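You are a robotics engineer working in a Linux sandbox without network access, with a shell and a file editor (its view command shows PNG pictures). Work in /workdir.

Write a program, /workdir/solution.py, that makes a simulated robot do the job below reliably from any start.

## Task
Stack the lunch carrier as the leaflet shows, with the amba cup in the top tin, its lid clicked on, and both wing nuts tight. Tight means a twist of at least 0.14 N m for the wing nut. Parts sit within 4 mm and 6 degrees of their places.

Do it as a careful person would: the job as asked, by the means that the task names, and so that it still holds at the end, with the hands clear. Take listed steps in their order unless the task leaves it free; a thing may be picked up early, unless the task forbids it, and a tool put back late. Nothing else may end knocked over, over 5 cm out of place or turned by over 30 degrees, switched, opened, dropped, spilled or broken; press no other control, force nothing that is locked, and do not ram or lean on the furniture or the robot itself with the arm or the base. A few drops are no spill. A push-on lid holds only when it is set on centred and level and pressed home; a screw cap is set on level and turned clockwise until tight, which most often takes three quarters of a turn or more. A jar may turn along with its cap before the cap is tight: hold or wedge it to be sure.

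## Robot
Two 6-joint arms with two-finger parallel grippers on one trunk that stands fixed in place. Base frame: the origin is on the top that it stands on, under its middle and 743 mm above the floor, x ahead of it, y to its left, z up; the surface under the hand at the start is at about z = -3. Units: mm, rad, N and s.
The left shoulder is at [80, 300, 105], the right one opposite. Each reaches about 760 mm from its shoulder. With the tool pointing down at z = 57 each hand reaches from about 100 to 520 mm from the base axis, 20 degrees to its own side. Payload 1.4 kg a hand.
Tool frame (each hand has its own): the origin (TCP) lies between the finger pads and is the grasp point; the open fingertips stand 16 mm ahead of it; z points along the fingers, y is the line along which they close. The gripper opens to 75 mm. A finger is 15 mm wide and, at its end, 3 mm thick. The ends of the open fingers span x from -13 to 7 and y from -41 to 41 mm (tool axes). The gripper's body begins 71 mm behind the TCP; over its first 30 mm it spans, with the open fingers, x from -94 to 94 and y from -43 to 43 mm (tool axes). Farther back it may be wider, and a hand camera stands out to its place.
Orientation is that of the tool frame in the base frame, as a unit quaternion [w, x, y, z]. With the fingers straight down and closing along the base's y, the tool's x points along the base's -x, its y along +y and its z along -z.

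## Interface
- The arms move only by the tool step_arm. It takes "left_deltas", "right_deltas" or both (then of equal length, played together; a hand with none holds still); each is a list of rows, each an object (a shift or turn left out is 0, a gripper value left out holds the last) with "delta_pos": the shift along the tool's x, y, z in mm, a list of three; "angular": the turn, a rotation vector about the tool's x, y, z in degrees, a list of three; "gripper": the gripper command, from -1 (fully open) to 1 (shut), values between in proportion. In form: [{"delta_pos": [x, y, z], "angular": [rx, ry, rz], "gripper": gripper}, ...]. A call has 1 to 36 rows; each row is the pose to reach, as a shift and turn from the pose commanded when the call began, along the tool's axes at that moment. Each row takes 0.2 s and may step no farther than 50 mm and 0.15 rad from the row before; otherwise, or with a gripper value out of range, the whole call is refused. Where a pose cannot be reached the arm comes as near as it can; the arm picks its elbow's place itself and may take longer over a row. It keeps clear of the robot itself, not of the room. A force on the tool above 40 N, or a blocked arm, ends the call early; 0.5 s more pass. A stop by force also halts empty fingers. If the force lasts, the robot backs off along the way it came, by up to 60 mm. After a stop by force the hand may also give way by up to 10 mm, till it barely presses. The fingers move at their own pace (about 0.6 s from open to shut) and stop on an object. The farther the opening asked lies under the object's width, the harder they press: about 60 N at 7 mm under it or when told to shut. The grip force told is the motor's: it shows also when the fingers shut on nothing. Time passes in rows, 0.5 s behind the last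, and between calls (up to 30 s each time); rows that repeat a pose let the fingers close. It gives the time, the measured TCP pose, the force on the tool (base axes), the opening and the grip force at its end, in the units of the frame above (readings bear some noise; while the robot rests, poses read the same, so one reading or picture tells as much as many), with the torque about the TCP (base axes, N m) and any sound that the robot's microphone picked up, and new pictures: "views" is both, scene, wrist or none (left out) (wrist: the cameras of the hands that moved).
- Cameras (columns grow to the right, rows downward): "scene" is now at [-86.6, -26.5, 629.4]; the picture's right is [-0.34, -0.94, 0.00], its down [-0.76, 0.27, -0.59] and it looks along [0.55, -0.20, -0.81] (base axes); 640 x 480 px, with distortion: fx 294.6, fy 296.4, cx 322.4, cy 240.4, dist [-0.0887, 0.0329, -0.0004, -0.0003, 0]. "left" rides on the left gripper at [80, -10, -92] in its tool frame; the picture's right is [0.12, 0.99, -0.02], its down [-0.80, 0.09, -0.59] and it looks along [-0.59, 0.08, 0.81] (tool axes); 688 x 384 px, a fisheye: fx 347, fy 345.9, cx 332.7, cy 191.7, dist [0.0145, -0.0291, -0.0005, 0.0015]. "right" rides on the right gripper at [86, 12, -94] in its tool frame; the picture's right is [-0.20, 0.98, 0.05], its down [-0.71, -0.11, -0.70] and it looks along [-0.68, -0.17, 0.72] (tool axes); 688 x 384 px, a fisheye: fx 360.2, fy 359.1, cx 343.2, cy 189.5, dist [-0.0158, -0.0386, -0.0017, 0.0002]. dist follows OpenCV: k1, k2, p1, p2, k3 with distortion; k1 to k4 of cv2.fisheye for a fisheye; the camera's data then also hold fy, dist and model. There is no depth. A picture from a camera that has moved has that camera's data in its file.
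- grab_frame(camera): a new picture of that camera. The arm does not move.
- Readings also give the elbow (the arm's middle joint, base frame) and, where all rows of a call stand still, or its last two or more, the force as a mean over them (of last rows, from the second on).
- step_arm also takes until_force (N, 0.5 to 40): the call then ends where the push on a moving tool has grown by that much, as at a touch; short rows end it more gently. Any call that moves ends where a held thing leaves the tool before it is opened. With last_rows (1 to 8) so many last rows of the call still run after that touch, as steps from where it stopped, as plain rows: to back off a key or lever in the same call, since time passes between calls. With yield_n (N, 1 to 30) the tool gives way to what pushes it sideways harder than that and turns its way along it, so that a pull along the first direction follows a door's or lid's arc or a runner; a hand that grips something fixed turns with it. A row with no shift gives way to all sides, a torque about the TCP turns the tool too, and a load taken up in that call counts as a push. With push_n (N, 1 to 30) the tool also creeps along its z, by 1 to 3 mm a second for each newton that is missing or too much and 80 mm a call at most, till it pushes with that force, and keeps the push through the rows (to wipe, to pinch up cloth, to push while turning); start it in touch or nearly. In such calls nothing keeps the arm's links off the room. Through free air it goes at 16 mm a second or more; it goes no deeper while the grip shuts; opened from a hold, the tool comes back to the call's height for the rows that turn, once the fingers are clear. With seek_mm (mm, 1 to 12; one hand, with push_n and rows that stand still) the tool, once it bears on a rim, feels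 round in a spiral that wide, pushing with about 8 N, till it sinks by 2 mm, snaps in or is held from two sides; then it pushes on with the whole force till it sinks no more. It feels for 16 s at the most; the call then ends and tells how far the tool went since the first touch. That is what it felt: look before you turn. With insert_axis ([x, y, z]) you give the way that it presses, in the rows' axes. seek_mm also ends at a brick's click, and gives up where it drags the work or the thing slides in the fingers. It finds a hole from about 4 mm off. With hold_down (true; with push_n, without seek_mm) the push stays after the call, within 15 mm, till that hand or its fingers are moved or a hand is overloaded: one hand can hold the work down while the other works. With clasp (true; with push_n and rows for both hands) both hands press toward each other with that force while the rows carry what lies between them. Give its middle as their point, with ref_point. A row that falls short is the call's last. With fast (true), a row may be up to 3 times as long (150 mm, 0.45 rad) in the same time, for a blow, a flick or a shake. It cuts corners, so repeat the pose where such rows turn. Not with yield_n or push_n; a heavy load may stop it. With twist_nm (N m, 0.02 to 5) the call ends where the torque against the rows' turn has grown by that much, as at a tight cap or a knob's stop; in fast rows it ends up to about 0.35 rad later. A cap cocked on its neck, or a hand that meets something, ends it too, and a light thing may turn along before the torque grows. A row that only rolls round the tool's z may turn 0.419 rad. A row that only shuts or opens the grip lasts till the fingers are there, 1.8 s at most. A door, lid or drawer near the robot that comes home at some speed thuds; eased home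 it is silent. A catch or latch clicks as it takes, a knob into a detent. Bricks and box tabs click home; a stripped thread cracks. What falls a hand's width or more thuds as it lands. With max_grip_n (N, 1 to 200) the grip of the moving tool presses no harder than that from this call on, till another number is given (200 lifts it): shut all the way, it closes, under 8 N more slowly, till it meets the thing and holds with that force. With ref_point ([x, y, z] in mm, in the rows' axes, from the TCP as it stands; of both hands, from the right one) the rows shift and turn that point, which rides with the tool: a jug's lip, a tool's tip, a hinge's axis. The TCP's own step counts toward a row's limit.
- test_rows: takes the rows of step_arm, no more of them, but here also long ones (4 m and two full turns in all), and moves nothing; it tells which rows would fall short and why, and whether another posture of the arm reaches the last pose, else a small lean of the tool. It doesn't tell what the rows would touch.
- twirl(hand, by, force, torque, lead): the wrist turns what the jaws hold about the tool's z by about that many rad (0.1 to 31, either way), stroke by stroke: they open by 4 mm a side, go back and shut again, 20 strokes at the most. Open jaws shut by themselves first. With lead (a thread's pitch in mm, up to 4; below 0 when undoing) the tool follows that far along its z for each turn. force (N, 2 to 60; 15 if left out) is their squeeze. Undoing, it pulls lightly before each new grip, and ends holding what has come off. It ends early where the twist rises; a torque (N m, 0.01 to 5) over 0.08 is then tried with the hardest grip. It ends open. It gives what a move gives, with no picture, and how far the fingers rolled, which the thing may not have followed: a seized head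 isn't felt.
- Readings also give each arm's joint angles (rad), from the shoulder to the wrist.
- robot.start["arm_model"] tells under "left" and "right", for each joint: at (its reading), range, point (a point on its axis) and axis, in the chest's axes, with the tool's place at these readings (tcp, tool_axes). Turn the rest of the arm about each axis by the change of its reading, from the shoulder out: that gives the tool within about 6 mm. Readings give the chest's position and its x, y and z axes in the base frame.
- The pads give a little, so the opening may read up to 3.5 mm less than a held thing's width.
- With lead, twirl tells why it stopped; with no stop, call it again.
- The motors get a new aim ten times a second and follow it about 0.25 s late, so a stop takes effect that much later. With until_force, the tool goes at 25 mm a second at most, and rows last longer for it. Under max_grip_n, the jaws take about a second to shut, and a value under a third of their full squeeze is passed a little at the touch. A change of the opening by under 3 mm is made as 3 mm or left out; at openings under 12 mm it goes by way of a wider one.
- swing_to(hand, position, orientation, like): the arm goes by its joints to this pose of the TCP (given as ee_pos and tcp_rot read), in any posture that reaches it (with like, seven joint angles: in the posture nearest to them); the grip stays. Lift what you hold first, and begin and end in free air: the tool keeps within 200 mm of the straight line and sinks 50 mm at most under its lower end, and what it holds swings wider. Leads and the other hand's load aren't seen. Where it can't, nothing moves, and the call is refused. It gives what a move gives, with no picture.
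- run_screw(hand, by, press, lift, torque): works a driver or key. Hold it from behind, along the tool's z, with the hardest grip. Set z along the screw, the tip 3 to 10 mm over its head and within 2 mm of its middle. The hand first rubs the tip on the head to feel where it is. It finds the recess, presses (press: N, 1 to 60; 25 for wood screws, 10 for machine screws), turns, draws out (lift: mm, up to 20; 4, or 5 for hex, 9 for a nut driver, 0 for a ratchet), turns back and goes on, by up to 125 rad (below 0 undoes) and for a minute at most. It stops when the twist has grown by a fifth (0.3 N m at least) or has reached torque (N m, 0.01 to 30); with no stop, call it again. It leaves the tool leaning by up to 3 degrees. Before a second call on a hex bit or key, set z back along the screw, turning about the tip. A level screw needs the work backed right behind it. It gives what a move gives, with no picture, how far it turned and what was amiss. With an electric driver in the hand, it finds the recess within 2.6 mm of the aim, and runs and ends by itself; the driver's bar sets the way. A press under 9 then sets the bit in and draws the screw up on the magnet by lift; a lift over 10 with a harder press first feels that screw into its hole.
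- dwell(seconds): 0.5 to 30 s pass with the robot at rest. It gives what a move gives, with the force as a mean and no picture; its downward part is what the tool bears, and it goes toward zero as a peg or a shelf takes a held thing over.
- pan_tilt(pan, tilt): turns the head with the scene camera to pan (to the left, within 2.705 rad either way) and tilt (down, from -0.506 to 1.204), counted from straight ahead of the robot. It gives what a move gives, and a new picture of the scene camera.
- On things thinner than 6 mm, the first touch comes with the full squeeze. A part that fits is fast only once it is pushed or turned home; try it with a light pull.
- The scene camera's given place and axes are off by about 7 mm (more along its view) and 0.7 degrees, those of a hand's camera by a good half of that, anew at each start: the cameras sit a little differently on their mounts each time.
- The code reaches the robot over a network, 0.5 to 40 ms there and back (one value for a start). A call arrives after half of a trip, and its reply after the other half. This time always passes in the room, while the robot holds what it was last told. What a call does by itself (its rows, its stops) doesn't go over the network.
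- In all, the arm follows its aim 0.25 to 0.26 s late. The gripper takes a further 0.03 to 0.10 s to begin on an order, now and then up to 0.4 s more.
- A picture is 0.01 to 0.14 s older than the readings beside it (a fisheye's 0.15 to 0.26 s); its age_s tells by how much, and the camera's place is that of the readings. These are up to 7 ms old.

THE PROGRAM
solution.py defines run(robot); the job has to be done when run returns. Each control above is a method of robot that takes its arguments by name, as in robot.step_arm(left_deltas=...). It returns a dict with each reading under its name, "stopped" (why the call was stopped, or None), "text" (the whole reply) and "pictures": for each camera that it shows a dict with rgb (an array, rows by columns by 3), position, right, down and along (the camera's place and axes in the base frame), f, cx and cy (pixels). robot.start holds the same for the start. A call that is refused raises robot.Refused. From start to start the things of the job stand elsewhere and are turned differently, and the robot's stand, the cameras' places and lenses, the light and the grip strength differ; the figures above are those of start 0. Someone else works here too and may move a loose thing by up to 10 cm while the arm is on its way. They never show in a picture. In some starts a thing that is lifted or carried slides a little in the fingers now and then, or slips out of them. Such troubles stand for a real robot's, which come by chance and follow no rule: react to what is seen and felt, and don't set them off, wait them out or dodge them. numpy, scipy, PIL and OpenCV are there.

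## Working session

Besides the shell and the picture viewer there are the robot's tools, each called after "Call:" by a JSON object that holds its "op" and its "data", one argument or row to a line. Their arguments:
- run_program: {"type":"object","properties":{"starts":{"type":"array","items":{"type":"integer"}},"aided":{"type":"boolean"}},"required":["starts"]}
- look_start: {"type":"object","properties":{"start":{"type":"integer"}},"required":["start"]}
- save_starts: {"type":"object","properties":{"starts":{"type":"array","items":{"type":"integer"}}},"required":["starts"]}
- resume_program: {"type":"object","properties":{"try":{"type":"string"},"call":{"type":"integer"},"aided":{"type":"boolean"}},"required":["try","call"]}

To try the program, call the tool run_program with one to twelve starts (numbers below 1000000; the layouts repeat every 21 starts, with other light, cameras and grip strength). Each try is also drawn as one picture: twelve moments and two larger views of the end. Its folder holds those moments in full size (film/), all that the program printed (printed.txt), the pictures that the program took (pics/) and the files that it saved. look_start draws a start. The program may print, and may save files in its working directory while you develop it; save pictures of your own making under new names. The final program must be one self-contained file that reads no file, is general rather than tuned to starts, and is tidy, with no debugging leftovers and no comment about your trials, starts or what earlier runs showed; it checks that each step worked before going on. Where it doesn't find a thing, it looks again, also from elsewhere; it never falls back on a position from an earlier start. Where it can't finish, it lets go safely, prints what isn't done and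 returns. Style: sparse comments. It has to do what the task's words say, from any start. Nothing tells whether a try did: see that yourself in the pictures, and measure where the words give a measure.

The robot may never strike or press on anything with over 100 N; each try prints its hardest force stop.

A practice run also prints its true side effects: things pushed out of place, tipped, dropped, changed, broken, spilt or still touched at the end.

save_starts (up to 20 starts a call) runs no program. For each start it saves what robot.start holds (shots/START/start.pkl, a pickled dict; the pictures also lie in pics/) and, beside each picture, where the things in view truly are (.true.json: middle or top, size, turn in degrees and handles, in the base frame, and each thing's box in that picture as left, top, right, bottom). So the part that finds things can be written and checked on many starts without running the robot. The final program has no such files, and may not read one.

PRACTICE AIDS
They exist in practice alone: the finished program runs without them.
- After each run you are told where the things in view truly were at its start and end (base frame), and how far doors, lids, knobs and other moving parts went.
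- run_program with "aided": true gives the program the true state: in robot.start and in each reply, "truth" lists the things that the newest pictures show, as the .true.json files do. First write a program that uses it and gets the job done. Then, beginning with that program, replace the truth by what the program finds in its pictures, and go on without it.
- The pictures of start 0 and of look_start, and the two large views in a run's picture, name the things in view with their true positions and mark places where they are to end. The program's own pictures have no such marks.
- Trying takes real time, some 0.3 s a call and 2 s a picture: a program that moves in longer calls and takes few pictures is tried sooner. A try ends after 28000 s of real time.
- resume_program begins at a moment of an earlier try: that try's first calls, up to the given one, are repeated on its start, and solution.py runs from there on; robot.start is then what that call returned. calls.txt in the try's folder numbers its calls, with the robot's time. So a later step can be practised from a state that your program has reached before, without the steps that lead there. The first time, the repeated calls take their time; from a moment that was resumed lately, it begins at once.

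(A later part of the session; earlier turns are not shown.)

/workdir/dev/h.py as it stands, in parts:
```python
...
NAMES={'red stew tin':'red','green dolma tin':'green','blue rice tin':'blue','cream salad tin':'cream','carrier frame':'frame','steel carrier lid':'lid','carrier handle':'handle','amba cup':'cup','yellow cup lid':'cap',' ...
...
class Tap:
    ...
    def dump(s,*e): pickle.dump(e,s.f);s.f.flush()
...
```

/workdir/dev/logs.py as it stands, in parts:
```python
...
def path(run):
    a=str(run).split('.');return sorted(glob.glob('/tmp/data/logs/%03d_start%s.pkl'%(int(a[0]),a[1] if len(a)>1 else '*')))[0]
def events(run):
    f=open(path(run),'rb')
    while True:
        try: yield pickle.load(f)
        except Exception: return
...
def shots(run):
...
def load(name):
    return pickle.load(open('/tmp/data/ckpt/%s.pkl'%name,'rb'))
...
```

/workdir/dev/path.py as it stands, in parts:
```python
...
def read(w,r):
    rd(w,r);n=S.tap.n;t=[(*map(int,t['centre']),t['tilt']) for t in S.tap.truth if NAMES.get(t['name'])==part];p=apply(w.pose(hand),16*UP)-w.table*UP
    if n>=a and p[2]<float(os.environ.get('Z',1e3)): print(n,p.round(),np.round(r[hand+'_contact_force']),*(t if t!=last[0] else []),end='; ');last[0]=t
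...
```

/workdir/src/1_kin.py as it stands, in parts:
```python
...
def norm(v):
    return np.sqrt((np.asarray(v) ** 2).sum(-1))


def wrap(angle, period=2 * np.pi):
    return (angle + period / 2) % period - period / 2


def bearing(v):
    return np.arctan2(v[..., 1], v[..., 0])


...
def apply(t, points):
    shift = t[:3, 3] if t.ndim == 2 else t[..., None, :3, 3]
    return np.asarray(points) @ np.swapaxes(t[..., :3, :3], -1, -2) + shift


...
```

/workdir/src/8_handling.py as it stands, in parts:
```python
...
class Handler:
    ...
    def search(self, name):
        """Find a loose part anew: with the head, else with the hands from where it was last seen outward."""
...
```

```bash
cd /workdir/dev; cat eng.py; cat h.py; cat e8.py; cat replay.py; cat fakes.sh; ls /tmp/data/logs | head -50
```

```text
"""eng.py RUN part: per attempt call number, true relative place at the push and after"""
import sys,glob,re,numpy as np
from logs import path,os
o=[];on=0
for l in open('/workdir/runs/%s/trace.txt'%os.path.basename(path(sys.argv[1]))[:-4],errors='ignore'):
    m=re.match(r' *(\d+) +\S+ \.*insert (second nut|\w+) (\w+)',l)
    if m: name,hand=m[2],m[3];on=name[:2]==sys.argv[2];seen={};o+=['\n'+hand]*on
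    if not on: continue
    m=re.search(r'see (left|right) (.*)\|(.*)',l)
    if m: s=re.search(name[:5]+r':(\S+)',m[2]);seen[m[1]==hand]=s[1] if s else '0';E={a.strip():np.array(b.split(),float) for a,b in re.findall(r'([a-z ]+)\[(.*?)\]',m[3])}
    if re.search('slide.*mm=3',l): o.append('| @%s %s (%s %s)'%(l.split()[0],'%.1f,%.1f,%.1f/%.1f'%tuple(E[name]-E['frame']) if name in E and 'frame' in E else '?',seen.get(True),seen.get(False)))
    for k in('.study','.feel_round','JUMP','TROUBLE the'):
        if k in l: o.append(k[:3].strip('.')+(l.split('JUMP')[1][1:4] if k=='JUMP' else ''))
print(sys.argv[1],*o)
"""Dev harness: taps the robot, traces the job, compares with the truth."""
import os;os.environ['OPENBLAS_NUM_THREADS']='1'
import sys,pickle,time,functools,traceback,types
import sol
from sol import *
np.set_printoptions(precision=1,suppress=True,linewidth=190)
NAMES={'red stew tin':'red','green dolma tin':'green','blue rice tin':'blue','cream salad tin':'cream','carrier frame':'frame','steel carrier lid':'lid','carrier handle':'handle','amba cup':'cup','yellow cup lid':'cap','wing nut':'nut','peg block':'block','lunch carrier leaflet':'board'}
MID={'frame':110.35,'lid':15,'handle':25.5,'cup':13.5,'cap':4.7,'nut':9.2,'second nut':9.2,'block':16,**dict.fromkeys(TINS,23)}
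class S: trouble=0;oracle=0;inner=0;tap=None;job=None;depth=0;out=None;t0=time.time()
def log(*a):
    if S.out is None: S.out=open('trace.txt','w')
    print('%4d %6.1f'%(S.tap.n,S.tap.t),'.'*S.depth+' '.join(map(str,a)).replace('\n',''),file=S.out,flush=True)
class Tap:
    def __init__(s,robot):
        s.r=robot;s.start=robot.start;s.Refused=robot.Refused;s.n=0;s.t=0;s.truth=[];s.all={};S.tap=s;s.run=os.path.basename(os.getcwd())
        os.makedirs('/tmp/data/logs',exist_ok=True);s.f=open('/tmp/data/logs/%s.pkl'%s.run,'wb');s.take('start',{},robot.start)
    def dump(s,*e): pickle.dump(e,s.f);s.f.flush()
    def take(s,name,kw,r):
        import cv2
        s.t=r.get('t',s.t)
        if r.get('pictures'):
            s.truth=r.get('truth') or [];s.all.update({NAMES[t['name']]:t for t in s.truth if t['name'] in NAMES})
        e=dict(r);e['pictures']={c:{**p,'rgb':cv2.imencode('.png',p['rgb'],[cv2.IMWRITE_PNG_COMPRESSION,1])[1]} for c,p in (r.get('pictures') or {}).items()}
        s.dump('call',name,kw,e);return r
    def __getattr__(s,name):
        def f(**kw):
            s.n+=1
            if s.n>int(open("/tmp/data/LIMIT").read()) or os.path.exists('/tmp/data/STOP'): raise SystemError('call limit')
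            try: r=getattr(s.r,name)(**kw)
            except s.Refused as e: log('REFUSED',name,e);raise
            s.take(name,kw,r)
            extra=[l for l in r['text'].split('\n') if l and not l.startswith(('t:','left_','right_','chest','head','pics/','picture','left joints allow','right joints allow'))] if name!='grab_frame' else []
            if r.get('stopped') or extra: log('!',name,r.get('stopped') or '',' | '.join(extra)[:260])
            return r
        return f
def err(world,name):
    c=[t for t in S.tap.truth if NAMES.get(t['name'])==name.split()[-1]]
    if not c or name not in world.parent: return None
    T=world.pose(name);p=apply(T,MID[name]*world.scale*UP);t=min(c,key=lambda t:norm(p-t['centre']))
    return np.r_[p-t['centre'],0 if name in('cup','cap','lid') else wrap(np.degrees(bearing(T[:3,0]))-t['yaw'],180)]
def errs(world,names=None): return ' '.join('%s%s'%(n,err(world,n)) for n in names or world.parent if err(world,n) is not None)
def true(name):
    return [(t['centre'],t['yaw'],t['tilt']) for t in S.tap.truth if NAMES.get(t['name'])==name.split()[-1]]
def short(a):
    if isinstance(a,np.ndarray):
        if a.shape==(4,4): return 'T%s/%d'%(a[:3,3].round(),np.degrees(bearing(a[:3,0])))
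        return str(a) if a.size<=6 else 'A%s'%(a.shape,)
    if isinstance(a,dict): return '{}'
    if isinstance(a,(tuple,list)): return '('+','.join(map(short,a))+')'
    return '%.3g'%a if isinstance(a,float) else 'fn' if callable(a) else str(a)[:40]
def traced(cls,name):
    f=getattr(cls,name)
    @functools.wraps(f)
    def g(self,*a,**k):
        log(name,*map(short,a),*['%s=%s'%(x,short(v)) for x,v in k.items()]);S.depth+=1
        try: r=f(self,*a,**k)
        except Trouble as e:
            if not hasattr(e,'told'): e.told=1;S.trouble+=not isinstance(e,NoWay);log('TROUBLE',e)
            raise
        finally: S.depth-=1
        if r is not None and not isinstance(r,dict): log(' ->',short(r))
        return r
    setattr(cls,name,g)
DESIGN={'frame':(156,120,220.7),'red':(157,112,46),'handle':(157,96,51),'lid':(112,112,30),'block':(110,44,22)}
def oracle(w,truth):
    rows=[];nuts=[t for t in truth if t['name']=='wing nut'];pairs=[(NAMES[t['name']],t) for t in truth if NAMES.get(t['name']) in PARTS and t['name']!='wing nut']
    d=lambda n,t:norm(apply(w.pose(n),9*UP)-t['centre']) if n in w.parent else 60
    if len(nuts)==2: pairs+=min([list(zip(NUTS,o)) for o in(nuts,nuts[::-1])],key=lambda z:sum(d(*a) for a in z))
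    elif nuts: pairs+=[min([(n,nuts[0]) for n in NUTS],key=lambda a:d(*a))]
    for n,t in pairs:
        y=np.radians(t['yaw'])
        if n not in w.parent or w.parent[n]=='table' and(norm(apply(w.pose(n),MID[n]*w.scale*UP)-t['centre'])>20 or n not in('cup','cap','lid') and abs(wrap(bearing(w.pose(n)[:3,0])-y,2*np.pi if n in NUTS else np.pi))>.3):
            w.lay(n,t['centre'],y,5,.1)
            if t['foot_top_z'][0]>w.table+5 or n=='block': w.doubt(n,spread((0,0,10),0))
    def f(x):
        o=[]
        for n,t in pairs:
            T=w.pose(n,x);k=x[:,w.slot['scale']];o+=[T[:,:3,3]+T[:,:3,2]*MID[n]*k-t['centre']]
            if n not in('cup','cap','lid'): o+=[wrap(np.degrees(bearing(T[:,:3,0]))-t['yaw'],180)[:,None]]
            if n in DESIGN: o+=[(k*DESIGN[n]-t['size']).mean(-1,keepdims=True)]
            if t['tilt']==0: o+=[np.degrees(T[:,:2,2])]
        return np.hstack(o)
    if not pairs: return
    for it in range(2):
        e=f(np.vstack([w.x,w.x+1e-5*np.eye(len(w.x))]));J=((e[1:]-e[0])/1e-5).T;x0=w.x.copy()
        for j,e0 in zip(J,e[0]):
            r=e0+j@(w.x-x0);Pj=w.cov@j;v=j@Pj
            if v>.12 or abs(r)>.65: w.x=w.x-Pj*r/(v+.1);w.cov=w.cov-np.outer(Pj,Pj)/(v+.1)
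        bad=[n for n,t in pairs if np.abs(err(w,n)).max()>1.1]
        if not bad or it: break
        for n in bad: w.doubt(n,spread(1.5,.02))
_see=World.see
def see(self,camera,picture,*a,**k):
    S.inner+=1
    if S.oracle: oracle(self,S.tap.truth)
    r=_see(self,camera,picture,*a,**k);S.inner-=1
    S.tap.dump('see',camera,dict(camera=self.camera(camera),poses={n:self.pose(n) for n in [*self.parent,*SIDE]},parent=dict(self.parent),scale=self.scale,table=self.table,seen=r))
    focus=[n for n in self.parent if n in getattr(S,'focus',()) or self.parent[n] in SIDE]
    log('see',camera,' '.join('%s:%.1f'%(n[:5],v) for n,v in r.items() if v>.2),'|',errs(self,focus) if focus else '')
    if S.oracle: r={n:max(v,1.6*(err(self,n) is not None)) for n,v in r.items()}
    return r
World.see=see
def op(name):
    f=getattr(World,name)
    def g(self,*a):
        if S.tap and not S.inner: S.tap.dump('op',name,() if name=='read' else a)
        if S.tap and S.inner==1 and not S.oracle and name in('doubt','lay') and sys._getframe(1).f_code.co_name in('reconsider','discover'): log('JUMP',a[0],a[1][:2] if name=='lay' else '')
        S.inner+=1
        try: return f(self,*a)
        finally: S.inner-=1
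    setattr(World,name,g)
for n in 'read attach thread settle doubt forget lay put'.split(): op(n)
_sup=World.supposing
@contextmanager
def supposing(self):
    S.inner+=1
    with _sup(self): yield
    S.inner-=1
World.supposing=supposing
QUIET={'hover','rise','misgivings','at_hand','crowding','approach','seat','holds','check_hold','lift_for','take_scores','strokes','heard','site_worth','park','park_both','upright','entry','seat_scores','opening','upright_frame','goal','guides','offsets','grip_scores','nearest_turn','note','sag','send','follow','past_slack','look','bring'}
for cls in (Job,Rig):
    for c in cls.__mro__[:-1]:
        for n,f in list(vars(c).items()):
            if isinstance(f,types.FunctionType) and n not in QUIET and not n.startswith('_'): traced(c,n)
def checkpoint(job):
    os.makedirs('/tmp/data/ckpt',exist_ok=True);r,d=job.rig.robot,job.world.detect;job.rig.robot=job.world.detect=None
    pickle.dump(job,open('/tmp/data/ckpt/%s_%d.pkl'%(S.tap.run.replace('_start','.'),S.tap.n),'wb'));job.rig.robot,job.world.detect=r,d;log('CHECKPOINT')
def fresh(job,tap):
    class R: start=pickle.load(open('/workdir/shots/0/start.pkl','rb'))
    new=Job(R)
    for a,b in((job,new),(job.rig,new.rig),(job.space,new.space),(job.world,new.world)):
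        for k,v in vars(b).items(): vars(a).setdefault(k,v)
    job.space.widen()
def begin(robot,resume=None):
    tap=Tap(robot)
    if resume:
        job=pickle.load(open('/tmp/data/ckpt/%s.pkl'%resume,'rb'));job.rig.robot=tap;job.world.detect=Detector();fresh(job,tap);tap.n=int(resume.split('_')[1]);tap.dump('n',tap.n);tap.dump('cmd',job.rig.command)
    else: job=Job(tap)
    S.job=job;return job
def guarded(f):
    def run(robot):
        try: f(robot)
        except Exception: print(*[l for l in traceback.format_exc().split("\n") if l and not l.startswith("    ")][-4:],sep="\n")
        print('calls',S.tap.n,'cpu %.0f real %.0f'%(time.process_time(),time.time()-S.t0))
    return run
from h import *
flag=lambda n:os.path.exists('/tmp/data/'+n)
def extra(job,hand):
    with job.world.supposing(): job.rig.look(hand)
def collecting():
    study,pick=Job.study,Handler.pick;U=np.random.default_rng().uniform;done={}
    def more(s,name,hand,target):
        done[name]=done.get(name,0)+1;e=s.entry(name);eyes=[]
        for _ in range((5 if name in NUTS else 1 if name in('cup','cap','lid') else 2)*(done[name]<2+(name in NUTS))):
            tools=np.array([target(z) for z in(e+4,s.hover(name))])@s.world.relative(hand,name);el=U(.1,.5 if name in NUTS else 1.1)
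            s.watch(hand,apply(target(e+12),s.guides(name)),tools,(el,el+.15),eyes[-1:]);extra(s,OTHER[hand]);eyes.append(s.world.camera(OTHER[hand]))
        return study(s,name,hand,target)
    def round_about(s,name,hand,grip):
        if name in SMALL and (name,) not in done:
            done[name,]=1;s.rig.park(OTHER[hand]);sights=[]
            for _ in range(6 if name in NUTS else 3):
                el=U(.5,1.3);p=s.world.pose(name)[:3,3]
                with suppress(NoWay): s.rig.go_and_see(hand,p,U(120,230),(el,el+.15),sights[-2:]);extra(s,hand);sights.append(p-s.world.camera(hand)[:3,3])
        return pick(s,name,hand,grip)
    Job.study,Handler.pick=more,round_about
@guarded
def run(robot):
    S.oracle=flag('ORACLE');job=begin(robot);w=job.world;quick=flag('QUICK')
    if flag('COLLECT'): collecting()
    job.survey();print('survey%d'%S.tap.n,*set(PARTS)-set(w.parent),end=' ')
    for text,name,action in job.steps():
        if quick and 'tight' in text: continue
        S.focus=(name,'frame');S.trouble=0;job.persist(name,action);checkpoint(job);log('DONE',text,true(name),true('frame'));print('%s%d%s'%(name[:2],S.tap.n,'!'*S.trouble),end=' ')
    job.recover()
"""Re-runs the filter over a logged run. replay(run, until, oracle) yields (n, world, event)."""
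from logs import *
import h,types,hashlib
from h import S
TAG=hashlib.md5(WEIGHTS.encode()).hexdigest()[:6]
class Cache:
    def __init__(s,run):
        s.f='/tmp/data/det/%s_%s.pkl'%(os.path.basename(path(run))[:-4],TAG);s.d=pickle.load(open(s.f,'rb')) if os.path.exists(s.f) else {};s.D=Detector();s.new=0
    def get(s,n,cam,pic):
        if n not in s.d: s.d[n]=s.D(dec(pic)['rgb'],cam!='scene').astype(np.float32);s.new+=1
        return s.d[n].astype(float)
    def save(s):
        if s.new: pickle.dump(s.d,open(s.f,'wb'));s.new=0
def replay(run,until=1e9,oracle=0,out=os.devnull):
    tap=S.tap=types.SimpleNamespace(n=-1,t=0,truth=[],dump=lambda *a:None);S.out=open(out,'w');S.oracle=oracle;C=Cache(run);S.inner=0
    try:
        for e in events(run):
            if e[0]=='call':
                if tap.n>=until: break
                tap.n+=1;r=e[3];tap.t=r.get('t',0)
                if r['pictures']: tap.truth=r.get('truth') or []
                if tap.n==0:
                    job=Job(types.SimpleNamespace(start={**r,'pictures':{c:dec(p) for c,p in r['pictures'].items()}}));w=job.world
                    w.detect=lambda *a:C.get(tap.n,e[1],r['pictures'][e[1]])
            elif e[0]=='op':
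                try: getattr(w,e[1])(*((r,) if e[1]=='read' else e[2]))
                except KeyError: pass
            elif e[0]=='see':
                seen=w.see(e[1],r['pictures'][e[1]])
                P=e[2]['poses'];d=lambda a,b:min(norm((w.pose(a)-P[b])[:3,3]),60) if a in w.parent and b in P else 60
                if d(*NUTS)+d(*NUTS[::-1])<sum(d(n,n) for n in NUTS)-20:
                    a,b=NUTS;i=np.arange(len(w.x));i[w.slot[a]],i[w.slot[b]]=i[w.slot[b]].copy(),i[w.slot[a]].copy();w.x=w.x[i];w.cov=w.cov[i][:,i]
                    for D in('parent','local'): setattr(w,D,{{a:b,b:a}.get(k,k):v for k,v in getattr(w,D).items()})
                if tap.n in(4,14): job.space.find_board();job.space.widen()
                yield tap.n,job,e,seen
    finally: C.save()
def at(run,n,oracle=1):
    for _,job,_,_ in replay(run,n,oracle): pass
    return job
#!/bin/bash
cd /workdir/dev; echo "${@:-$(seq 0 20)}" | tr ' ' '\n' | timeout 570 xargs -P2 -n1 python3 fake.py 2>&1 | sort -n | cut -c1-200
013_start0.pkl
014_start0.pkl
015_start0.pkl
016_start0.pkl
017_start21.pkl
017_start4.pkl
017_start42.pkl
018_start4.pkl
019_start4.pkl
020_start21.pkl
020_start5.pkl
021_start5.pkl
022_start5.pkl
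023_start5.pkl
024_start1.pkl
024_start12.pkl
024_start4.pkl
025_start11.pkl
025_start13.pkl
025_start2.pkl
026_start3.pkl
027_start10.pkl
027_start12.pkl
027_start14.pkl
027_start15.pkl
027_start16.pkl
027_start2.pkl
027_start6.pkl
027_start7.pkl
027_start8.pkl
027_start9.pkl
028_start0.pkl
029_start23.pkl
029_start24.pkl
029_start26.pkl
029_start28.pkl
029_start31.pkl
029_start38.pkl
029_start39.pkl
029_start40.pkl
030_start43.pkl
030_start44.pkl
030_start46.pkl
030_start48.pkl
030_start50.pkl
030_start51.pkl
030_start53.pkl
030_start54.pkl
030_start55.pkl
030_start57.pkl
```

```bash
cd /workdir/dev; cat logs.py; cat > geo.py <<'EOF'
"""geo.py RUNS: one row per insertion attempt with view geometry and true error -> /tmp/data/geo.pkl"""
import re,sys
from logs import *
rows=[]
for f in sorted(sum([glob.glob('/tmp/data/logs/%s_*.pkl'%r) for r in sys.argv[1:]],[])):
    base=os.path.basename(f)[:-4];run=base.replace('_start','.');at={};name=None
    for l in open('/workdir/runs/%s/trace.txt'%base,errors='ignore'):
        m=re.match(r' *(\d+) +\S+ \.*insert (second nut|\w+) (\w+)',l)
        if m: name,hand=m[2],m[3];k=0
        m=re.search(r'see (left|right) (.*)\|(.*)',l)
        if m: E={a.strip():np.array(b.split(),float) for a,b in re.findall(r'([a-z ]+)\[(.*?)\]',m[3])}
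        if name and re.search('slide.*mm=3',l) and name in E and 'frame' in E: at[int(l.split()[0])]=name,hand,k,E[name]-E['frame'];k+=1
    n=-1;last={}
    for e in events(run):
        if e[0]=='call':
            if n in at and len(last)>=2: rows.append((run,n,*at[n],dict(last)))
            n+=1
        elif e[0]=='see' and e[1]!='scene': last[e[1]]=e[2]
pickle.dump(rows,open('/tmp/data/geo.pkl','wb'));print(len(rows))
EOF
time python3 geo.py 031
python3 - <<'EOF'
from logs import *
np.set_printoptions(precision=1,suppress=True,linewidth=190)
for run,n,name,hand,k,E,last in pickle.load(open('/tmp/data/geo.pkl','rb')):
    if name not in TINS+('handle',) or k: continue
    T=last[hand]['poses'][name];a=apply(inv(T),last[hand]['camera'][:3,3]);b=apply(inv(T),last[OTHER[hand]]['camera'][:3,3]);g=apply(inv(T),last[hand]['poses'][hand][:3,3])
    s=np.sign(T[1,0])*SIDE[hand];F=np.array([s,s,1]);e=(T[:2,:2].T@E[:2])*s;y=np.radians(E[3])*65
    print(run[4:],name[:3],hand[0],'grip',(g*F)[:2].round(),'eye',(a*F).round(),'help',(b*F).round(),'rad %.1f own %.1f far %.1f'%(e[0],e[1]+y,e[1]-y))
EOF
```

```text
import os;os.environ['OPENBLAS_NUM_THREADS']='1'
import pickle,glob,cv2,sys
from sol import *
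np.set_printoptions(precision=2,suppress=True,linewidth=190)
def path(run):
    a=str(run).split('.');return sorted(glob.glob('/tmp/data/logs/%03d_start%s.pkl'%(int(a[0]),a[1] if len(a)>1 else '*')))[0]
def events(run):
    f=open(path(run),'rb')
    while True:
        try: yield pickle.load(f)
        except Exception: return
def dec(p): return {**p,'rgb':cv2.imdecode(p['rgb'],1)}
def shots(run):
    n=-1;out=[];last=None
    for e in events(run):
        if e[0]=='n': n=e[1]
        if e[0]=='call':
            n+=1;r=e[3]
            if 'left_ee_pos' in r: last=r
        if e[0]=='see': out.append(dict(n=n,cam=e[1],pic=r['pictures'][e[1]],truth=r.get('truth'),reply=last,**e[2]))
    return out
def load(name):
    return pickle.load(open('/tmp/data/ckpt/%s.pkl'%name,'rb'))
def moves(run):
    cmd={};out=[]
    for e in events(run):
        if e[0]=='cmd': cmd=dict(e[1])
        if e[0]!='call' or 'left_ee_pos' not in e[3]: continue
        _,name,kw,r=e
        if name=='swing_to': cmd[kw['hand']]=pose(kw['position'],Rotation.from_quat(np.roll(kw['orientation'],-1)).as_matrix())
        for h in SIDE:
            if kw.get(h+'_deltas') and h in cmd:
                row=kw[h+'_deltas'][-1];q=read_joints(h,r);cmd[h]=cmd[h]@pose(row['delta_pos'],turn(np.radians(row['angular'])))
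                if r['stopped']: cmd[h]=fk(h,q);continue
                tau=jacobian(h,q,fk(h,q)[:3,3]).T@np.r_[np.multiply(r[h+'_contact_force'],1e-3),r[h+'_moment']]
                out.append(dict(hand=h,q=q,qc=ik(h,cmd[h]),tau=tau,r=r))
    return out
143
66 red r grip [  6. -51.] eye [116. -73.  80.] help [ -74. -291.   58.] rad -0.0 own -0.4 far 1.8
66 gre l grip [-13.  48.] eye [ 94. 112.  84.] help [-245.  100.  117.] rad 0.6 own 2.7 far 0.9
66 blu l grip [-40.  29.] eye [  6. 145.  80.] help [-302.    4.   82.] rad -1.4 own 4.2 far -0.1
66 cre l grip [ 39. -35.] eye [115.  66.  74.] help [-74. 206. 113.] rad -1.0 own 1.2 far 0.8
68 red l grip [-4. 52.] eye [116.  94.  77.] help [-82. 287.  82.] rad -0.6 own -1.8 far 0.7
68 gre r grip [  5. -51.] eye [124. -64.  69.] help [ -78. -269.  129.] rad 0.4 own 1.6 far -6.6
68 blu l grip [-5. 52.] eye [114.  96.  77.] help [-103.  293.  121.] rad -0.6 own -2.7 far 0.3
68 cre l grip [-28.  43.] eye [ 53. 137.  90.] help [-153.  251.  197.] rad -3.1 own 4.1 far -2.5
68 han l grip [4. 0.] eye [  3. 118. 102.] help [-211.   55.   57.] rad -0.8 own 0.1 far 2.1
69 red l grip [-16.  48.] eye [ 77. 114.  97.] help [-92. 286. 112.] rad -0.6 own -0.3 far -0.8
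69 gre l grip [-24.  44.] eye [ 56. 124.  98.] help [-285.  -33.   95.] rad -1.0 own -1.2 far -0.7
69 blu l grip [-4. 51.] eye [107.  94.  84.] help [-67. 307.  98.] rad -0.3 own -0.9 far 0.0
69 cre l grip [ 34. -39.] eye [117.  39.  99.] help [-58. 209.  73.] rad 1.2 own -1.5 far 0.3
69 han r grip [ 0. -2.] eye [ -11. -125.   56.] help [-252.  -24.   47.] rad -0.3 own 0.0 far 0.5
71 red l grip [-33.  40.] eye [ 32. 132.  74.] help [-248.  162.   89.] rad -0.5 own -2.6 far 0.8
71 gre l grip [ 5. 53.] eye [115.  73.  74.] help [-119.  305.   94.] rad -0.2 own 1.8 far 0.2
71 blu r grip [-24. -46.] eye [  61. -124.   78.] help [-273.  -87.   82.] rad -1.3 own 1.8 far -0.9
71 cre l grip [ 26. -48.] eye [124.   8.  75.] help [-10. 208.  80.] rad 0.8 own -6.6 far 1.1
71 han r grip [ 3. -2.] eye [  -1. -115.   84.] help [-201.  -12.   55.] rad 0.8 own -0.8 far -1.0
73 red l grip [ 7. 51.] eye [127.  60.  84.] help [-203.   55.  234.] rad -1.3 own 1.1 far 1.3
73 gre l grip [-30.  41.] eye [ 52. 127.  90.] help [-256.  136.   84.] rad -1.2 own -3.9 far 0.7
73 blu l grip [-32.  39.] eye [ 50. 129.  76.] help [-212.  204.   81.] rad 0.7 own -5.7 far 2.0
73 cre l grip [ 33. -40.] eye [129.  33.  79.] help [-55. 198. 103.] rad -0.7 own -0.5 far -0.1
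73 han l grip [0. 2.] eye [ -7. 125.  60.] help [-217.  -29.   50.] rad 0.7 own 1.1 far 3.1
77 red l grip [-24.  44.] eye [ 63. 123.  99.] help [-226.   18.  283.] rad -0.4 own 2.9 far 0.4
77 gre r grip [-15. -50.] eye [  92. -104.   29.] help [ -45. -306.   94.] rad 2.6 own -0.7 far 3.8
77 blu r grip [-33. -38.] eye [  39. -132.   74.] help [-283.    4.  105.] rad -0.7 own 2.3 far 1.8
77 cre l grip [  6. -50.] eye [131. -34.  60.] help [-29. 203.  81.] rad 0.6 own 0.6 far -4.4
77 cre l grip [ 25. -45.] eye [132.  15.  78.] help [-63. 194.  69.] rad 1.0 own -0.8 far -1.5
77 han l grip [-1.  7.] eye [-18. 132.  47.] help [-240.   15.   41.] rad 1.8 own -3.3 far -1.0
80 red l grip [-12.  50.] eye [93. 98. 80.] help [-230.  125.   58.] rad -1.1 own -0.5 far 2.0
80 gre l grip [-16.  48.] eye [ 85. 104.  77.] help [-195.  -27.  251.] rad -0.3 own 1.1 far 1.5
80 blu l grip [-14.  48.] eye [ 89. 100.  79.] help [-79. 293. 112.] rad -0.9 own 0.5 far 0.5
80 cre r grip [-41. -33.] eye [  13. -154.   81.] help [-285.   53.   88.] rad 0.2 own 5.1 far -1.7
80 han r grip [ 2. -5.] eye [  -9. -138.   69.] help [-223.  -12.   59.] rad 0.1 own 1.1 far 2.5
81 red l grip [-8. 54.] eye [103.  91.  76.] help [-176.   92.  235.] rad -1.0 own 0.4 far 2.9
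81 gre r grip [-17. -52.] eye [  76. -114.   80.] help [-114. -290.  182.] rad 0.1 own 3.0 far -1.4
81 blu r grip [  5. -54.] eye [118. -76.  64.] help [ -99. -279.  114.] rad -0.5 own -0.7 far -1.9
81 cre l grip [-34.  43.] eye [ 42. 131.  82.] help [-140.  265.  204.] rad -0.6 own -0.2 far -0.2
81 han r grip [ 0. -3.] eye [ -20. -117.   54.] help [-222.   17.   61.] rad 0.3 own -1.8 far -1.6
82 red l grip [-31.  39.] eye [ 40. 132.  82.] help [-140.  270.  179.] rad -0.6 own -3.4 far 1.6
82 gre r grip [-15. -50.] eye [  85. -121.   79.] help [-253.  -34.   94.] rad -0.7 own 1.3 far -1.2
82 blu l grip [ -4. -54.] eye [116. -60.  44.] help [-17. 172. 144.] rad 1.2 own 1.1 far -0.7
82 cre l grip [ 24. -47.] eye [124.  13.  80.] help [-83. 213. 124.] rad 0.3 own -1.2 far 0.9
82 han l grip [1. 4.] eye [-23. 123.  50.] help [-224.  -92.   44.] rad 0.6 own -0.6 far 1.2
real	0m1.882s
user	0m0.829s
sys	0m0.534s
```

```bash
cd /workdir/dev; cat troubles.sh; grep -h '! step_arm' /workdir/runs/0{27,28,29,30,31}_*/trace.txt | sed 's/^.*! step_arm//; s/[0-9.-]\+/N/g' | cut -c1-130 | sort | uniq -c | sort -rn | head -12
```

```text
#!/bin/bash
for d in /workdir/runs/$(printf %03d $1)_start*; do echo -n "${d##*start}: "; grep -a TROUBLE $d/trace.txt | sed -E 's/^ *([0-9]+) +[0-9.]+ \.*TROUBLE/\1/; s/stopped in row [0-9]+ \([a-z ]+\): //; s/; the commanded.*//; s/ the / /g; s/lies? otherwise than expected/moved/' | cut -c1-50 | head -${2:-8} | tr '\n' ';'; echo; done
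     33   heard: snap
     25  stopped in row N (left hand): the torque grew by the amount asked; the commanded pose is now the measured one stopped in row N (l
     14   stops so far: N, the hardest at N N
     11   left hand out of reach, approached as far as the arm can: row N (row N: the arm would meet the robot's body; short by N mm and N
      9  stopped in row N (right hand): the held thing left the tool; the commanded pose is now the measured one stopped in row N (right h
      5  stopped in row N (right hand): the torque grew by the amount asked; the commanded pose is now the measured one stopped in row N (
      4  stopped in row N (left hand): the held thing left the tool; the commanded pose is now the measured one stopped in row N (left han
      4   right hand out of reach, approached as far as the arm can: row N (row N: the arm would meet the robot's body; short by N mm and 
      3   the right forearm leant on something, up to N N
      3   heard: thud
      2  stopped in row N (left hand): the force on the tool passed its limit at N N (the readings are from after the stop); the commanded
      1  stopped in row N (right hand): the held thing left the tool; the commanded pose is now the measured one heard: thud | stopped in 
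```

```bash
cd /workdir/dev; cat > slips.py <<'EOF'
import re,sys
from logs import *
from h import NAMES
for f in sorted(sum([glob.glob('/tmp/data/logs/%s_*.pkl'%r) for r in sys.argv[1:]],[])):
    base=os.path.basename(f)[:-4];run=base.replace('_start','.')
    if 'left the tool' not in open('/workdir/runs/%s/trace.txt'%base,errors='ignore').read(): continue
    n=-1;wait=None;took={};W=None
    for e in events(run):
        if e[0]=='op' and e[1]=='attach' and e[2][1] in SIDE: took[e[2][1]]=e[2][0],n,r['t'],np.array(r[e[2][1]+'_ee_pos'])
        if e[0]=='call':
            n+=1
            if 'left_ee_pos' in e[3]: r=e[3]
            if 'left the tool' in (e[3].get('stopped') or ''):
                hand='left' if 'left hand' in r['stopped'] else 'right';name,n0,t0,p0=took[hand];p=np.array(r[hand+'_ee_pos']);wait=name.split()[-1]
                print(run,n,name,'after %d calls %.1fs'%(n-n0,r['t']-t0),(p-p0).round(),'z%.0f'%p[2],end=' ')
            c=[t for t in e[3].get('truth') or [] if NAMES.get(t['name'])==wait] if wait and e[3].get('pictures') else []
            c=[t for t in c if norm((t['centre']-p)[:2])<200]
            if c: t=min(c,key=lambda t:norm(t['centre']-p));print('->',(t['centre']-p)[:2].round(),t['centre'][2],'tilt',t['tilt']);wait=None
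EOF
python3 slips.py 027 028 029 030 031; grep -a 'leant on' /workdir/runs/0{27,28,29,30,31}_*/trace.txt | cut -c1-120
```

```text
027.10 184 blue after 2 calls 2.7s [ 4. -2. 53.] z101 -> [ 7. 29.] 21.0 tilt 0
027.10 590 nut after 5 calls 11.9s [ 61. 354. 221.] z238 -> [-29.  90.] 8.0 tilt 0
027.15 439 handle after 4 calls 4.3s [-61. 111.  59.] z95 -> [ 50. -54.] 17.0 tilt 0
027.15 457 handle after 2 calls 2.1s [ 1. -1. 55.] z91 -> [4. 2.] 17.0 tilt 0
027.16 483 handle after 2 calls 2.4s [ 1. -1. 51.] z105 -> [18. -9.] 21.0 tilt 0
027.8 1101 second nut after 4 calls 4.5s [128.  -1.  53.] z65 -> [-64. 116.] 1.0 tilt 90
027.9 461 lid after 5 calls 12.2s [ 74.  58. 104.] z131 -> [-28. -38.] 10.0 tilt 0
029.26 968 nut after 429 calls 614.1s [258.  30.  -0.] z11 029.39 32 frame after 4 calls 5.1s [-36. 167.  86.] z179 -> [  46. -180.] 132.0 tilt 19
030.43 498 lid after 5 calls 5.7s [ 56. -21. 124.] z154 -> [-10.  21.] 9.0 tilt 0
030.50 58 red after 2 calls 1.7s [ 6.  4. 54.] z100 -> [-2. 45.] 17.0 tilt 0
030.51 793 handle after 5 calls 6.1s [-13. -34. 157.] z195 -> [33.  0.] 20.0 tilt 0
030.53 1367 second nut after 2 calls 2.3s [ 0. -0. 37.] z48 -> [ 7. -4.] -3.0 tilt 118
031.66 160 green after 5 calls 7.5s [ -1.  13. 153.] z188 -> [ -6. -35.] 13.0 tilt 0
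031.82 958 second nut after 212 calls 279.3s [ 185. -297.  155.] z177 -> [-116.   37.] 239.0 tilt 5
/workdir/runs/027_start7/trace.txt:1315 1703.7 ......! step_arm  the right forearm leant on something, up to 5 N
/workdir/runs/027_start7/trace.txt:1317 1705.0 ......! step_arm  the right forearm leant on something, up to 4 N
/workdir/runs/027_start7/trace.txt:1318 1707.1 .....! step_arm  the right forearm leant on something, up to 4 N
```

```bash
cd /workdir/dev; cat ed.py; cat tr.sh brief.sh st.sh; ./brief.sh 31.71 118 132 | cut -c1-170; echo; ./brief.sh 31.82 124 134 | cut -c1-170
```

```text
import glob
def F(k): return glob.glob('/workdir/src/%s_*.py'%k)[0] if isinstance(k,int) else '/workdir/dev/'+k
def sub(k,a,b,n=1):
    s=open(F(k)).read();assert a in s,(k,a);assert n!=1 or s.count(a)==1,('many',a);open(F(k),'w').write(s.replace(a,b))
def between(k,a,b,new):
    s=open(F(k)).read();i=s.index(a);j=s.index(b,i+1) if b else len(s);open(F(k),'w').write(s[:i]+new+s[j:])
#!/bin/bash
# tr.sh run[.start] [from call] [to call]
d=$(ls -d /workdir/runs/* | tail -1); r=${1%%.*}; s=${1#*.}; [ "$s" = "$1" ] && s='*'; [ -n "$1" ] && [ "$1" != - ] && d=$(ls -d {/workdir/runs,/tmp/data/fake}/$(printf %03d $r)_start$s 2>/dev/null | head -1)
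awk -v a=${2:-0} -v b=${3:-99999} '$1>=a && $1<=b' $d/trace.txt | sed -E 's/^ *([0-9]+) +[0-9.]+ /\1/; s/\[ +/[/g; s/([0-9]\.?) +/\1 /g; s/([0-9])\. /\1 /g; s/\.\]/]/g' | cut -c1-${W:-170}
#!/bin/bash
W=${W:-110} /workdir/dev/tr.sh "$@" | grep -av "every row is\|reaches\|let_go\|persist\|locate\|slide\|nudge\|gaze\|\.see \|sweep\|best_turn\|-> [TAf]\|free_places\|CHECKP\|close_in\|withdraw\|face \|\.jaws\|/-\?137 rest" | sed -E 's/^([0-9]+) ?\.*/\1 /; s/ A\([0-9, ]*\)//g; s/ fn//; s/ \{\}//' | tr '\n' ';'; echo
#!/bin/bash
# st.sh run from to : compact trace with errors
W=400 /workdir/dev/tr.sh "$@" | grep -av "every row is\|reaches\|let_go\|persist\|-> True\|-> fn\|CHECKP" | sed -E 's/(see [a-z]+).*\|/\1/; s/ \[[0-9. ]* 0 0 0 ?\]$//; s/^([0-9]+)\.*/\1 /; s/ learn=True//; s/(nudge [a-z]+ \[[^]]*\]).*/\1/; s/ left/ L/; s/ right/ R/' | cut -c1-${W:-90} | tr '\n' ';'; echo
125 release red left frame;127  -> 21.2;130 sits red;130  -> False;130 TROUBLE the red does not sit in its place;130 recover;

127 release red left frame;129  -> 20.8;132 sits red;132  -> False;132 TROUBLE the red does not sit in its place;132 recover;
```

```bash
cd /workdir/dev; python3 - <<'EOF'
from logs import *
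np.set_printoptions(precision=1,suppress=True)
for run,name,a,b in(('31.71','red',112,142),('31.82','red',114,144),('31.80','blue',280,305)):
    print(run)
    for s in shots(run):
        if a<=s['n']<=b and s['cam']!='scene':
            T=inv(s['poses']['frame'])@s['poses'][name];t={x['name']:x for x in s['truth']};c=[x for k,x in t.items() if name in k];f=t.get('carrier frame')
            print(s['n'],s['cam'][0],T[:3,3],'yaw %.1f tilt %.1f'%(wrap(np.degrees(bearing(T[:3,0])),180),np.degrees(np.arccos(T[2,2]))),'seen %.1f %.1f'%(s['seen'][name],s['seen']['frame']),[(np.subtract(x['centre'],f['centre']),x['tilt'],x['foot_top_z'][0]-f['foot_top_z'][0]) for x in c if f])
EOF
```

```text
31.71
112 l [-0.3  2.2 67.4] yaw -1.6 tilt 0.4 seen 2.7 2.6 [(array([  0.,   0., -19.]), 1, 67.0)]
113 r [-0.3  2.3 67.4] yaw -1.6 tilt 0.4 seen 0.0 1.5 [(array([  0.,   0., -19.]), 1, 67.0)]
115 l [-0.4  1.  41.9] yaw -0.8 tilt 0.3 seen 2.5 2.9 [(array([  0.,   1., -44.]), 1, 42.0)]
116 r [-0.5  0.9 41.9] yaw -1.3 tilt 0.2 seen 0.0 1.3 [(array([  0.,   1., -44.]), 1, 42.0)]
118 l [-0.2  1.  16. ] yaw -1.5 tilt 0.4 seen 2.7 2.5 [(array([  0.,   1., -70.]), 1, 16.0)]
119 r [-0.2  0.9 15.9] yaw -1.2 tilt 0.4 seen 0.0 0.8 [(array([  0.,   1., -70.]), 1, 16.0)]
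121 l [-0.7  1.1 11.6] yaw -1.9 tilt 0.6 seen 2.7 2.7 [(array([  0.,   1., -74.]), 1, 12.0)]
122 r [-0.7  1.  11.6] yaw -2.0 tilt 0.5 seen 0.0 0.7 [(array([  0.,   1., -75.]), 1, 11.0)]
124 l [-0.7  1.2  5.3] yaw -1.8 tilt 0.5 seen 2.6 2.7 [(array([  0.,   0., -81.]), 0, 6.0)]
125 r [-0.6  1.1  5.3] yaw -2.0 tilt 0.5 seen 0.0 1.0 [(array([  0.,   0., -81.]), 0, 6.0)]
129 l [-0.2  2.   6.1] yaw -1.7 tilt 0.9 seen 3.2 2.6 [(array([  0.,   0., -81.]), 0, 6.0)]
130 r [-0.4  2.1  6. ] yaw -2.0 tilt 0.9 seen 0.0 1.3 [(array([  0.,   0., -81.]), 0, 6.0)]
138 l [1.2 0.4 5. ] yaw -0.3 tilt 0.6 seen 2.2 2.0 [(array([  0.,   0., -81.]), 0, 6.0)]
142 l [0.4 0.5 5.7] yaw -0.5 tilt 0.3 seen 0.0 0.0 [(array([  0.,   0., -81.]), 0, 6.0)]
31.82
114 l [-0.1 -1.1 87.5] yaw -1.0 tilt 0.3 seen 2.9 2.0 [(array([0., 0., 4.]), 1, 88.0)]
115 r [ 0.1 -1.4 87.7] yaw -1.0 tilt 0.3 seen 1.9 1.8 [(array([0., 0., 4.]), 1, 88.0)]
117 l [-0.7 -1.4 64.7] yaw -0.9 tilt 0.6 seen 2.9 2.0 [(array([  1.,   0., -19.]), 1, 64.0)]
118 r [-0.6 -1.9 64.8] yaw -1.5 tilt 0.7 seen 1.0 1.2 [(array([  1.,   0., -19.]), 1, 64.0)]
120 l [-1.9 -2.  39.9] yaw 1.4 tilt 0.7 seen 2.7 2.1 [(array([  1.,  -1., -44.]), 1, 38.0)]
121 r [-1.8 -2.5 40.2] yaw 0.7 tilt 0.9 seen 1.0 1.2 [(array([  1.,  -1., -44.]), 1, 38.0)]
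123 l [-1.3 -3.1 15.3] yaw -1.3 tilt 0.8 seen 2.7 2.5 [(array([  0.,  -1., -70.]), 1, 13.0)]
124 r [-1.4 -2.2 15.3] yaw -2.3 tilt 1.0 seen 0.6 1.4 [(array([  0.,  -1., -72.]), 1, 11.0)]
126 l [-0.8 -1.4  7.5] yaw -1.1 tilt 0.4 seen 2.7 2.6 [(array([  0.,   0., -77.]), 1, 6.0)]
127 r [-0.8 -1.5  7.5] yaw -1.3 tilt 0.8 seen 0.4 1.8 [(array([  0.,   0., -77.]), 1, 6.0)]
131 l [-0.4 -2.4  6. ] yaw -1.1 tilt 0.9 seen 3.4 2.0 [(array([  0.,   0., -79.]), 0, 5.0)]
132 r [-0.3 -2.4  6.4] yaw -1.2 tilt 1.0 seen 1.3 0.9 [(array([  0.,   0., -79.]), 0, 5.0)]
140 l [-0.9  0.2  5.9] yaw -0.4 tilt 0.4 seen 2.2 2.0 [(array([  0.,   0., -79.]), 0, 5.0), (array([-224., -831.,  -51.]), 0, 6.0)]
31.80
280 l [  0.1   1.5 133.4] yaw 1.7 tilt 1.3 seen 3.0 2.4 [(array([ 0.,  0., 49.]), 0, 132.0)]
281 r [ -0.1   1.5 133.2] yaw 0.1 tilt 1.2 seen 2.8 2.4 [(array([ 1.,  0., 49.]), 0, 132.0)]
283 l [ -0.7   0.6 106.1] yaw 1.0 tilt 1.1 seen 3.0 2.0 [(array([ 1.,  0., 22.]), 0, 105.0)]
284 r [ -0.6   0.9 106.2] yaw 0.5 tilt 1.1 seen 2.9 2.5 [(array([ 1.,  0., 22.]), 0, 105.0)]
286 l [-1.2  0.3 90. ] yaw 0.4 tilt 1.4 seen 3.1 2.0 [(array([ 0., -1.,  6.]), 0, 89.0)]
287 r [-1.   0.7 90.3] yaw 0.4 tilt 1.4 seen 2.9 2.4 [(array([ 0., -1.,  6.]), 0, 89.0)]
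289 l [-1.5 -1.7 87.5] yaw 0.4 tilt 1.5 seen 3.1 2.0 [(array([0., 0., 3.]), 1, 85.0)]
290 r [-1.  -0.7 87.8] yaw 0.4 tilt 1.4 seen 2.8 2.0 [(array([0., 0., 3.]), 1, 85.0)]
294 l [-2.5 -4.1 86.6] yaw 0.4 tilt 0.4 seen 2.7 2.2 [(array([0., 0., 2.]), 0, 85.0)]
295 r [-1.4 -2.  86.8] yaw 0.8 tilt 0.4 seen 3.5 2.3 [(array([0., 0., 2.]), 0, 85.0)]
303 r [-0.1 -1.4 84.9] yaw -1.1 tilt 0.5 seen 2.8 2.7 [(array([0., 0., 2.]), 0, 85.0)]
```

```bash
cd /workdir/dev; cat > feel.py <<'EOF'
import re,sys,glob,collections
C=collections.defaultdict(collections.Counter)
for f in sum([glob.glob('/workdir/runs/%s_*/trace.txt'%r) for r in sys.argv[1:]],[]):
    d=None
    for l in open(f,errors='ignore'):
        m=re.match(r' *\d+ +\S+ (\.*)engage (second nut|\w+)',l)
        if m: d,name,felt=m[1],m[2],0;name={'red':'tin','green':'tin','blue':'tin','cream':'tin','second nut':'nut'}.get(name,name)
        if 'feel_round' in l: felt=1
        m=re.match(r' *\d+ +\S+ (\.*) -> (True|False)',l)
        if m and m[1]==d: C[name]['fail' if m[2]=='False' else 'felt' if felt else 'direct']+=1;d=None
for k,v in C.items(): print(k,dict(v))
EOF
python3 feel.py 031; python3 eng.py 031.69 li; python3 eng.py 031.71 nu;python3 eng.py 031.71 se
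```

```text
tin {'felt': 11, 'fail': 20, 'direct': 25}
cup {'direct': 9}
cap {'direct': 8, 'fail': 11}
lid {'direct': 6, 'fail': 6, 'felt': 2}
handle {'felt': 1, 'direct': 7}
nut {'direct': 10, 'fail': 20, 'felt': 6}
031.69 
left st | @525 0.5,0.1,0.9/-0.6 (2.6 1.4) | @539 0.9,-0.6,0.7/-0.7 (2.8 0.6) st | @564 1.6,-1.3,1.3/-1.1 (2.8 0.6) | @575 0.2,-0.1,1.6/-1.0 (2.8 0) fe st | @592 0.9,0.5,1.8/-0.7 (2.6 0)
031.71 
right st | @982 -0.1,0.6,-0.2/5.0 (2.1 0.5) st
031.71 
right st | @1071 -0.7,-3.2,-0.7/-2.5 (2.5 2.0) fe | @1091 -0.1,-2.5,0.4/-2.2 (2.2 2.4) fe st | @1129 -0.6,-2.8,0.3/2.4 (2.3 1.1) fe | @1146 -1.1,-1.6,-0.7/5.6 (2.3 1.0) fe st | @1171 -0.9,-1.4,-0.2/4.0 (2.5 1.0) fe | @1188 -0.1,-1.4,-1.1/4.6 (2.4 1.1) fe st
```

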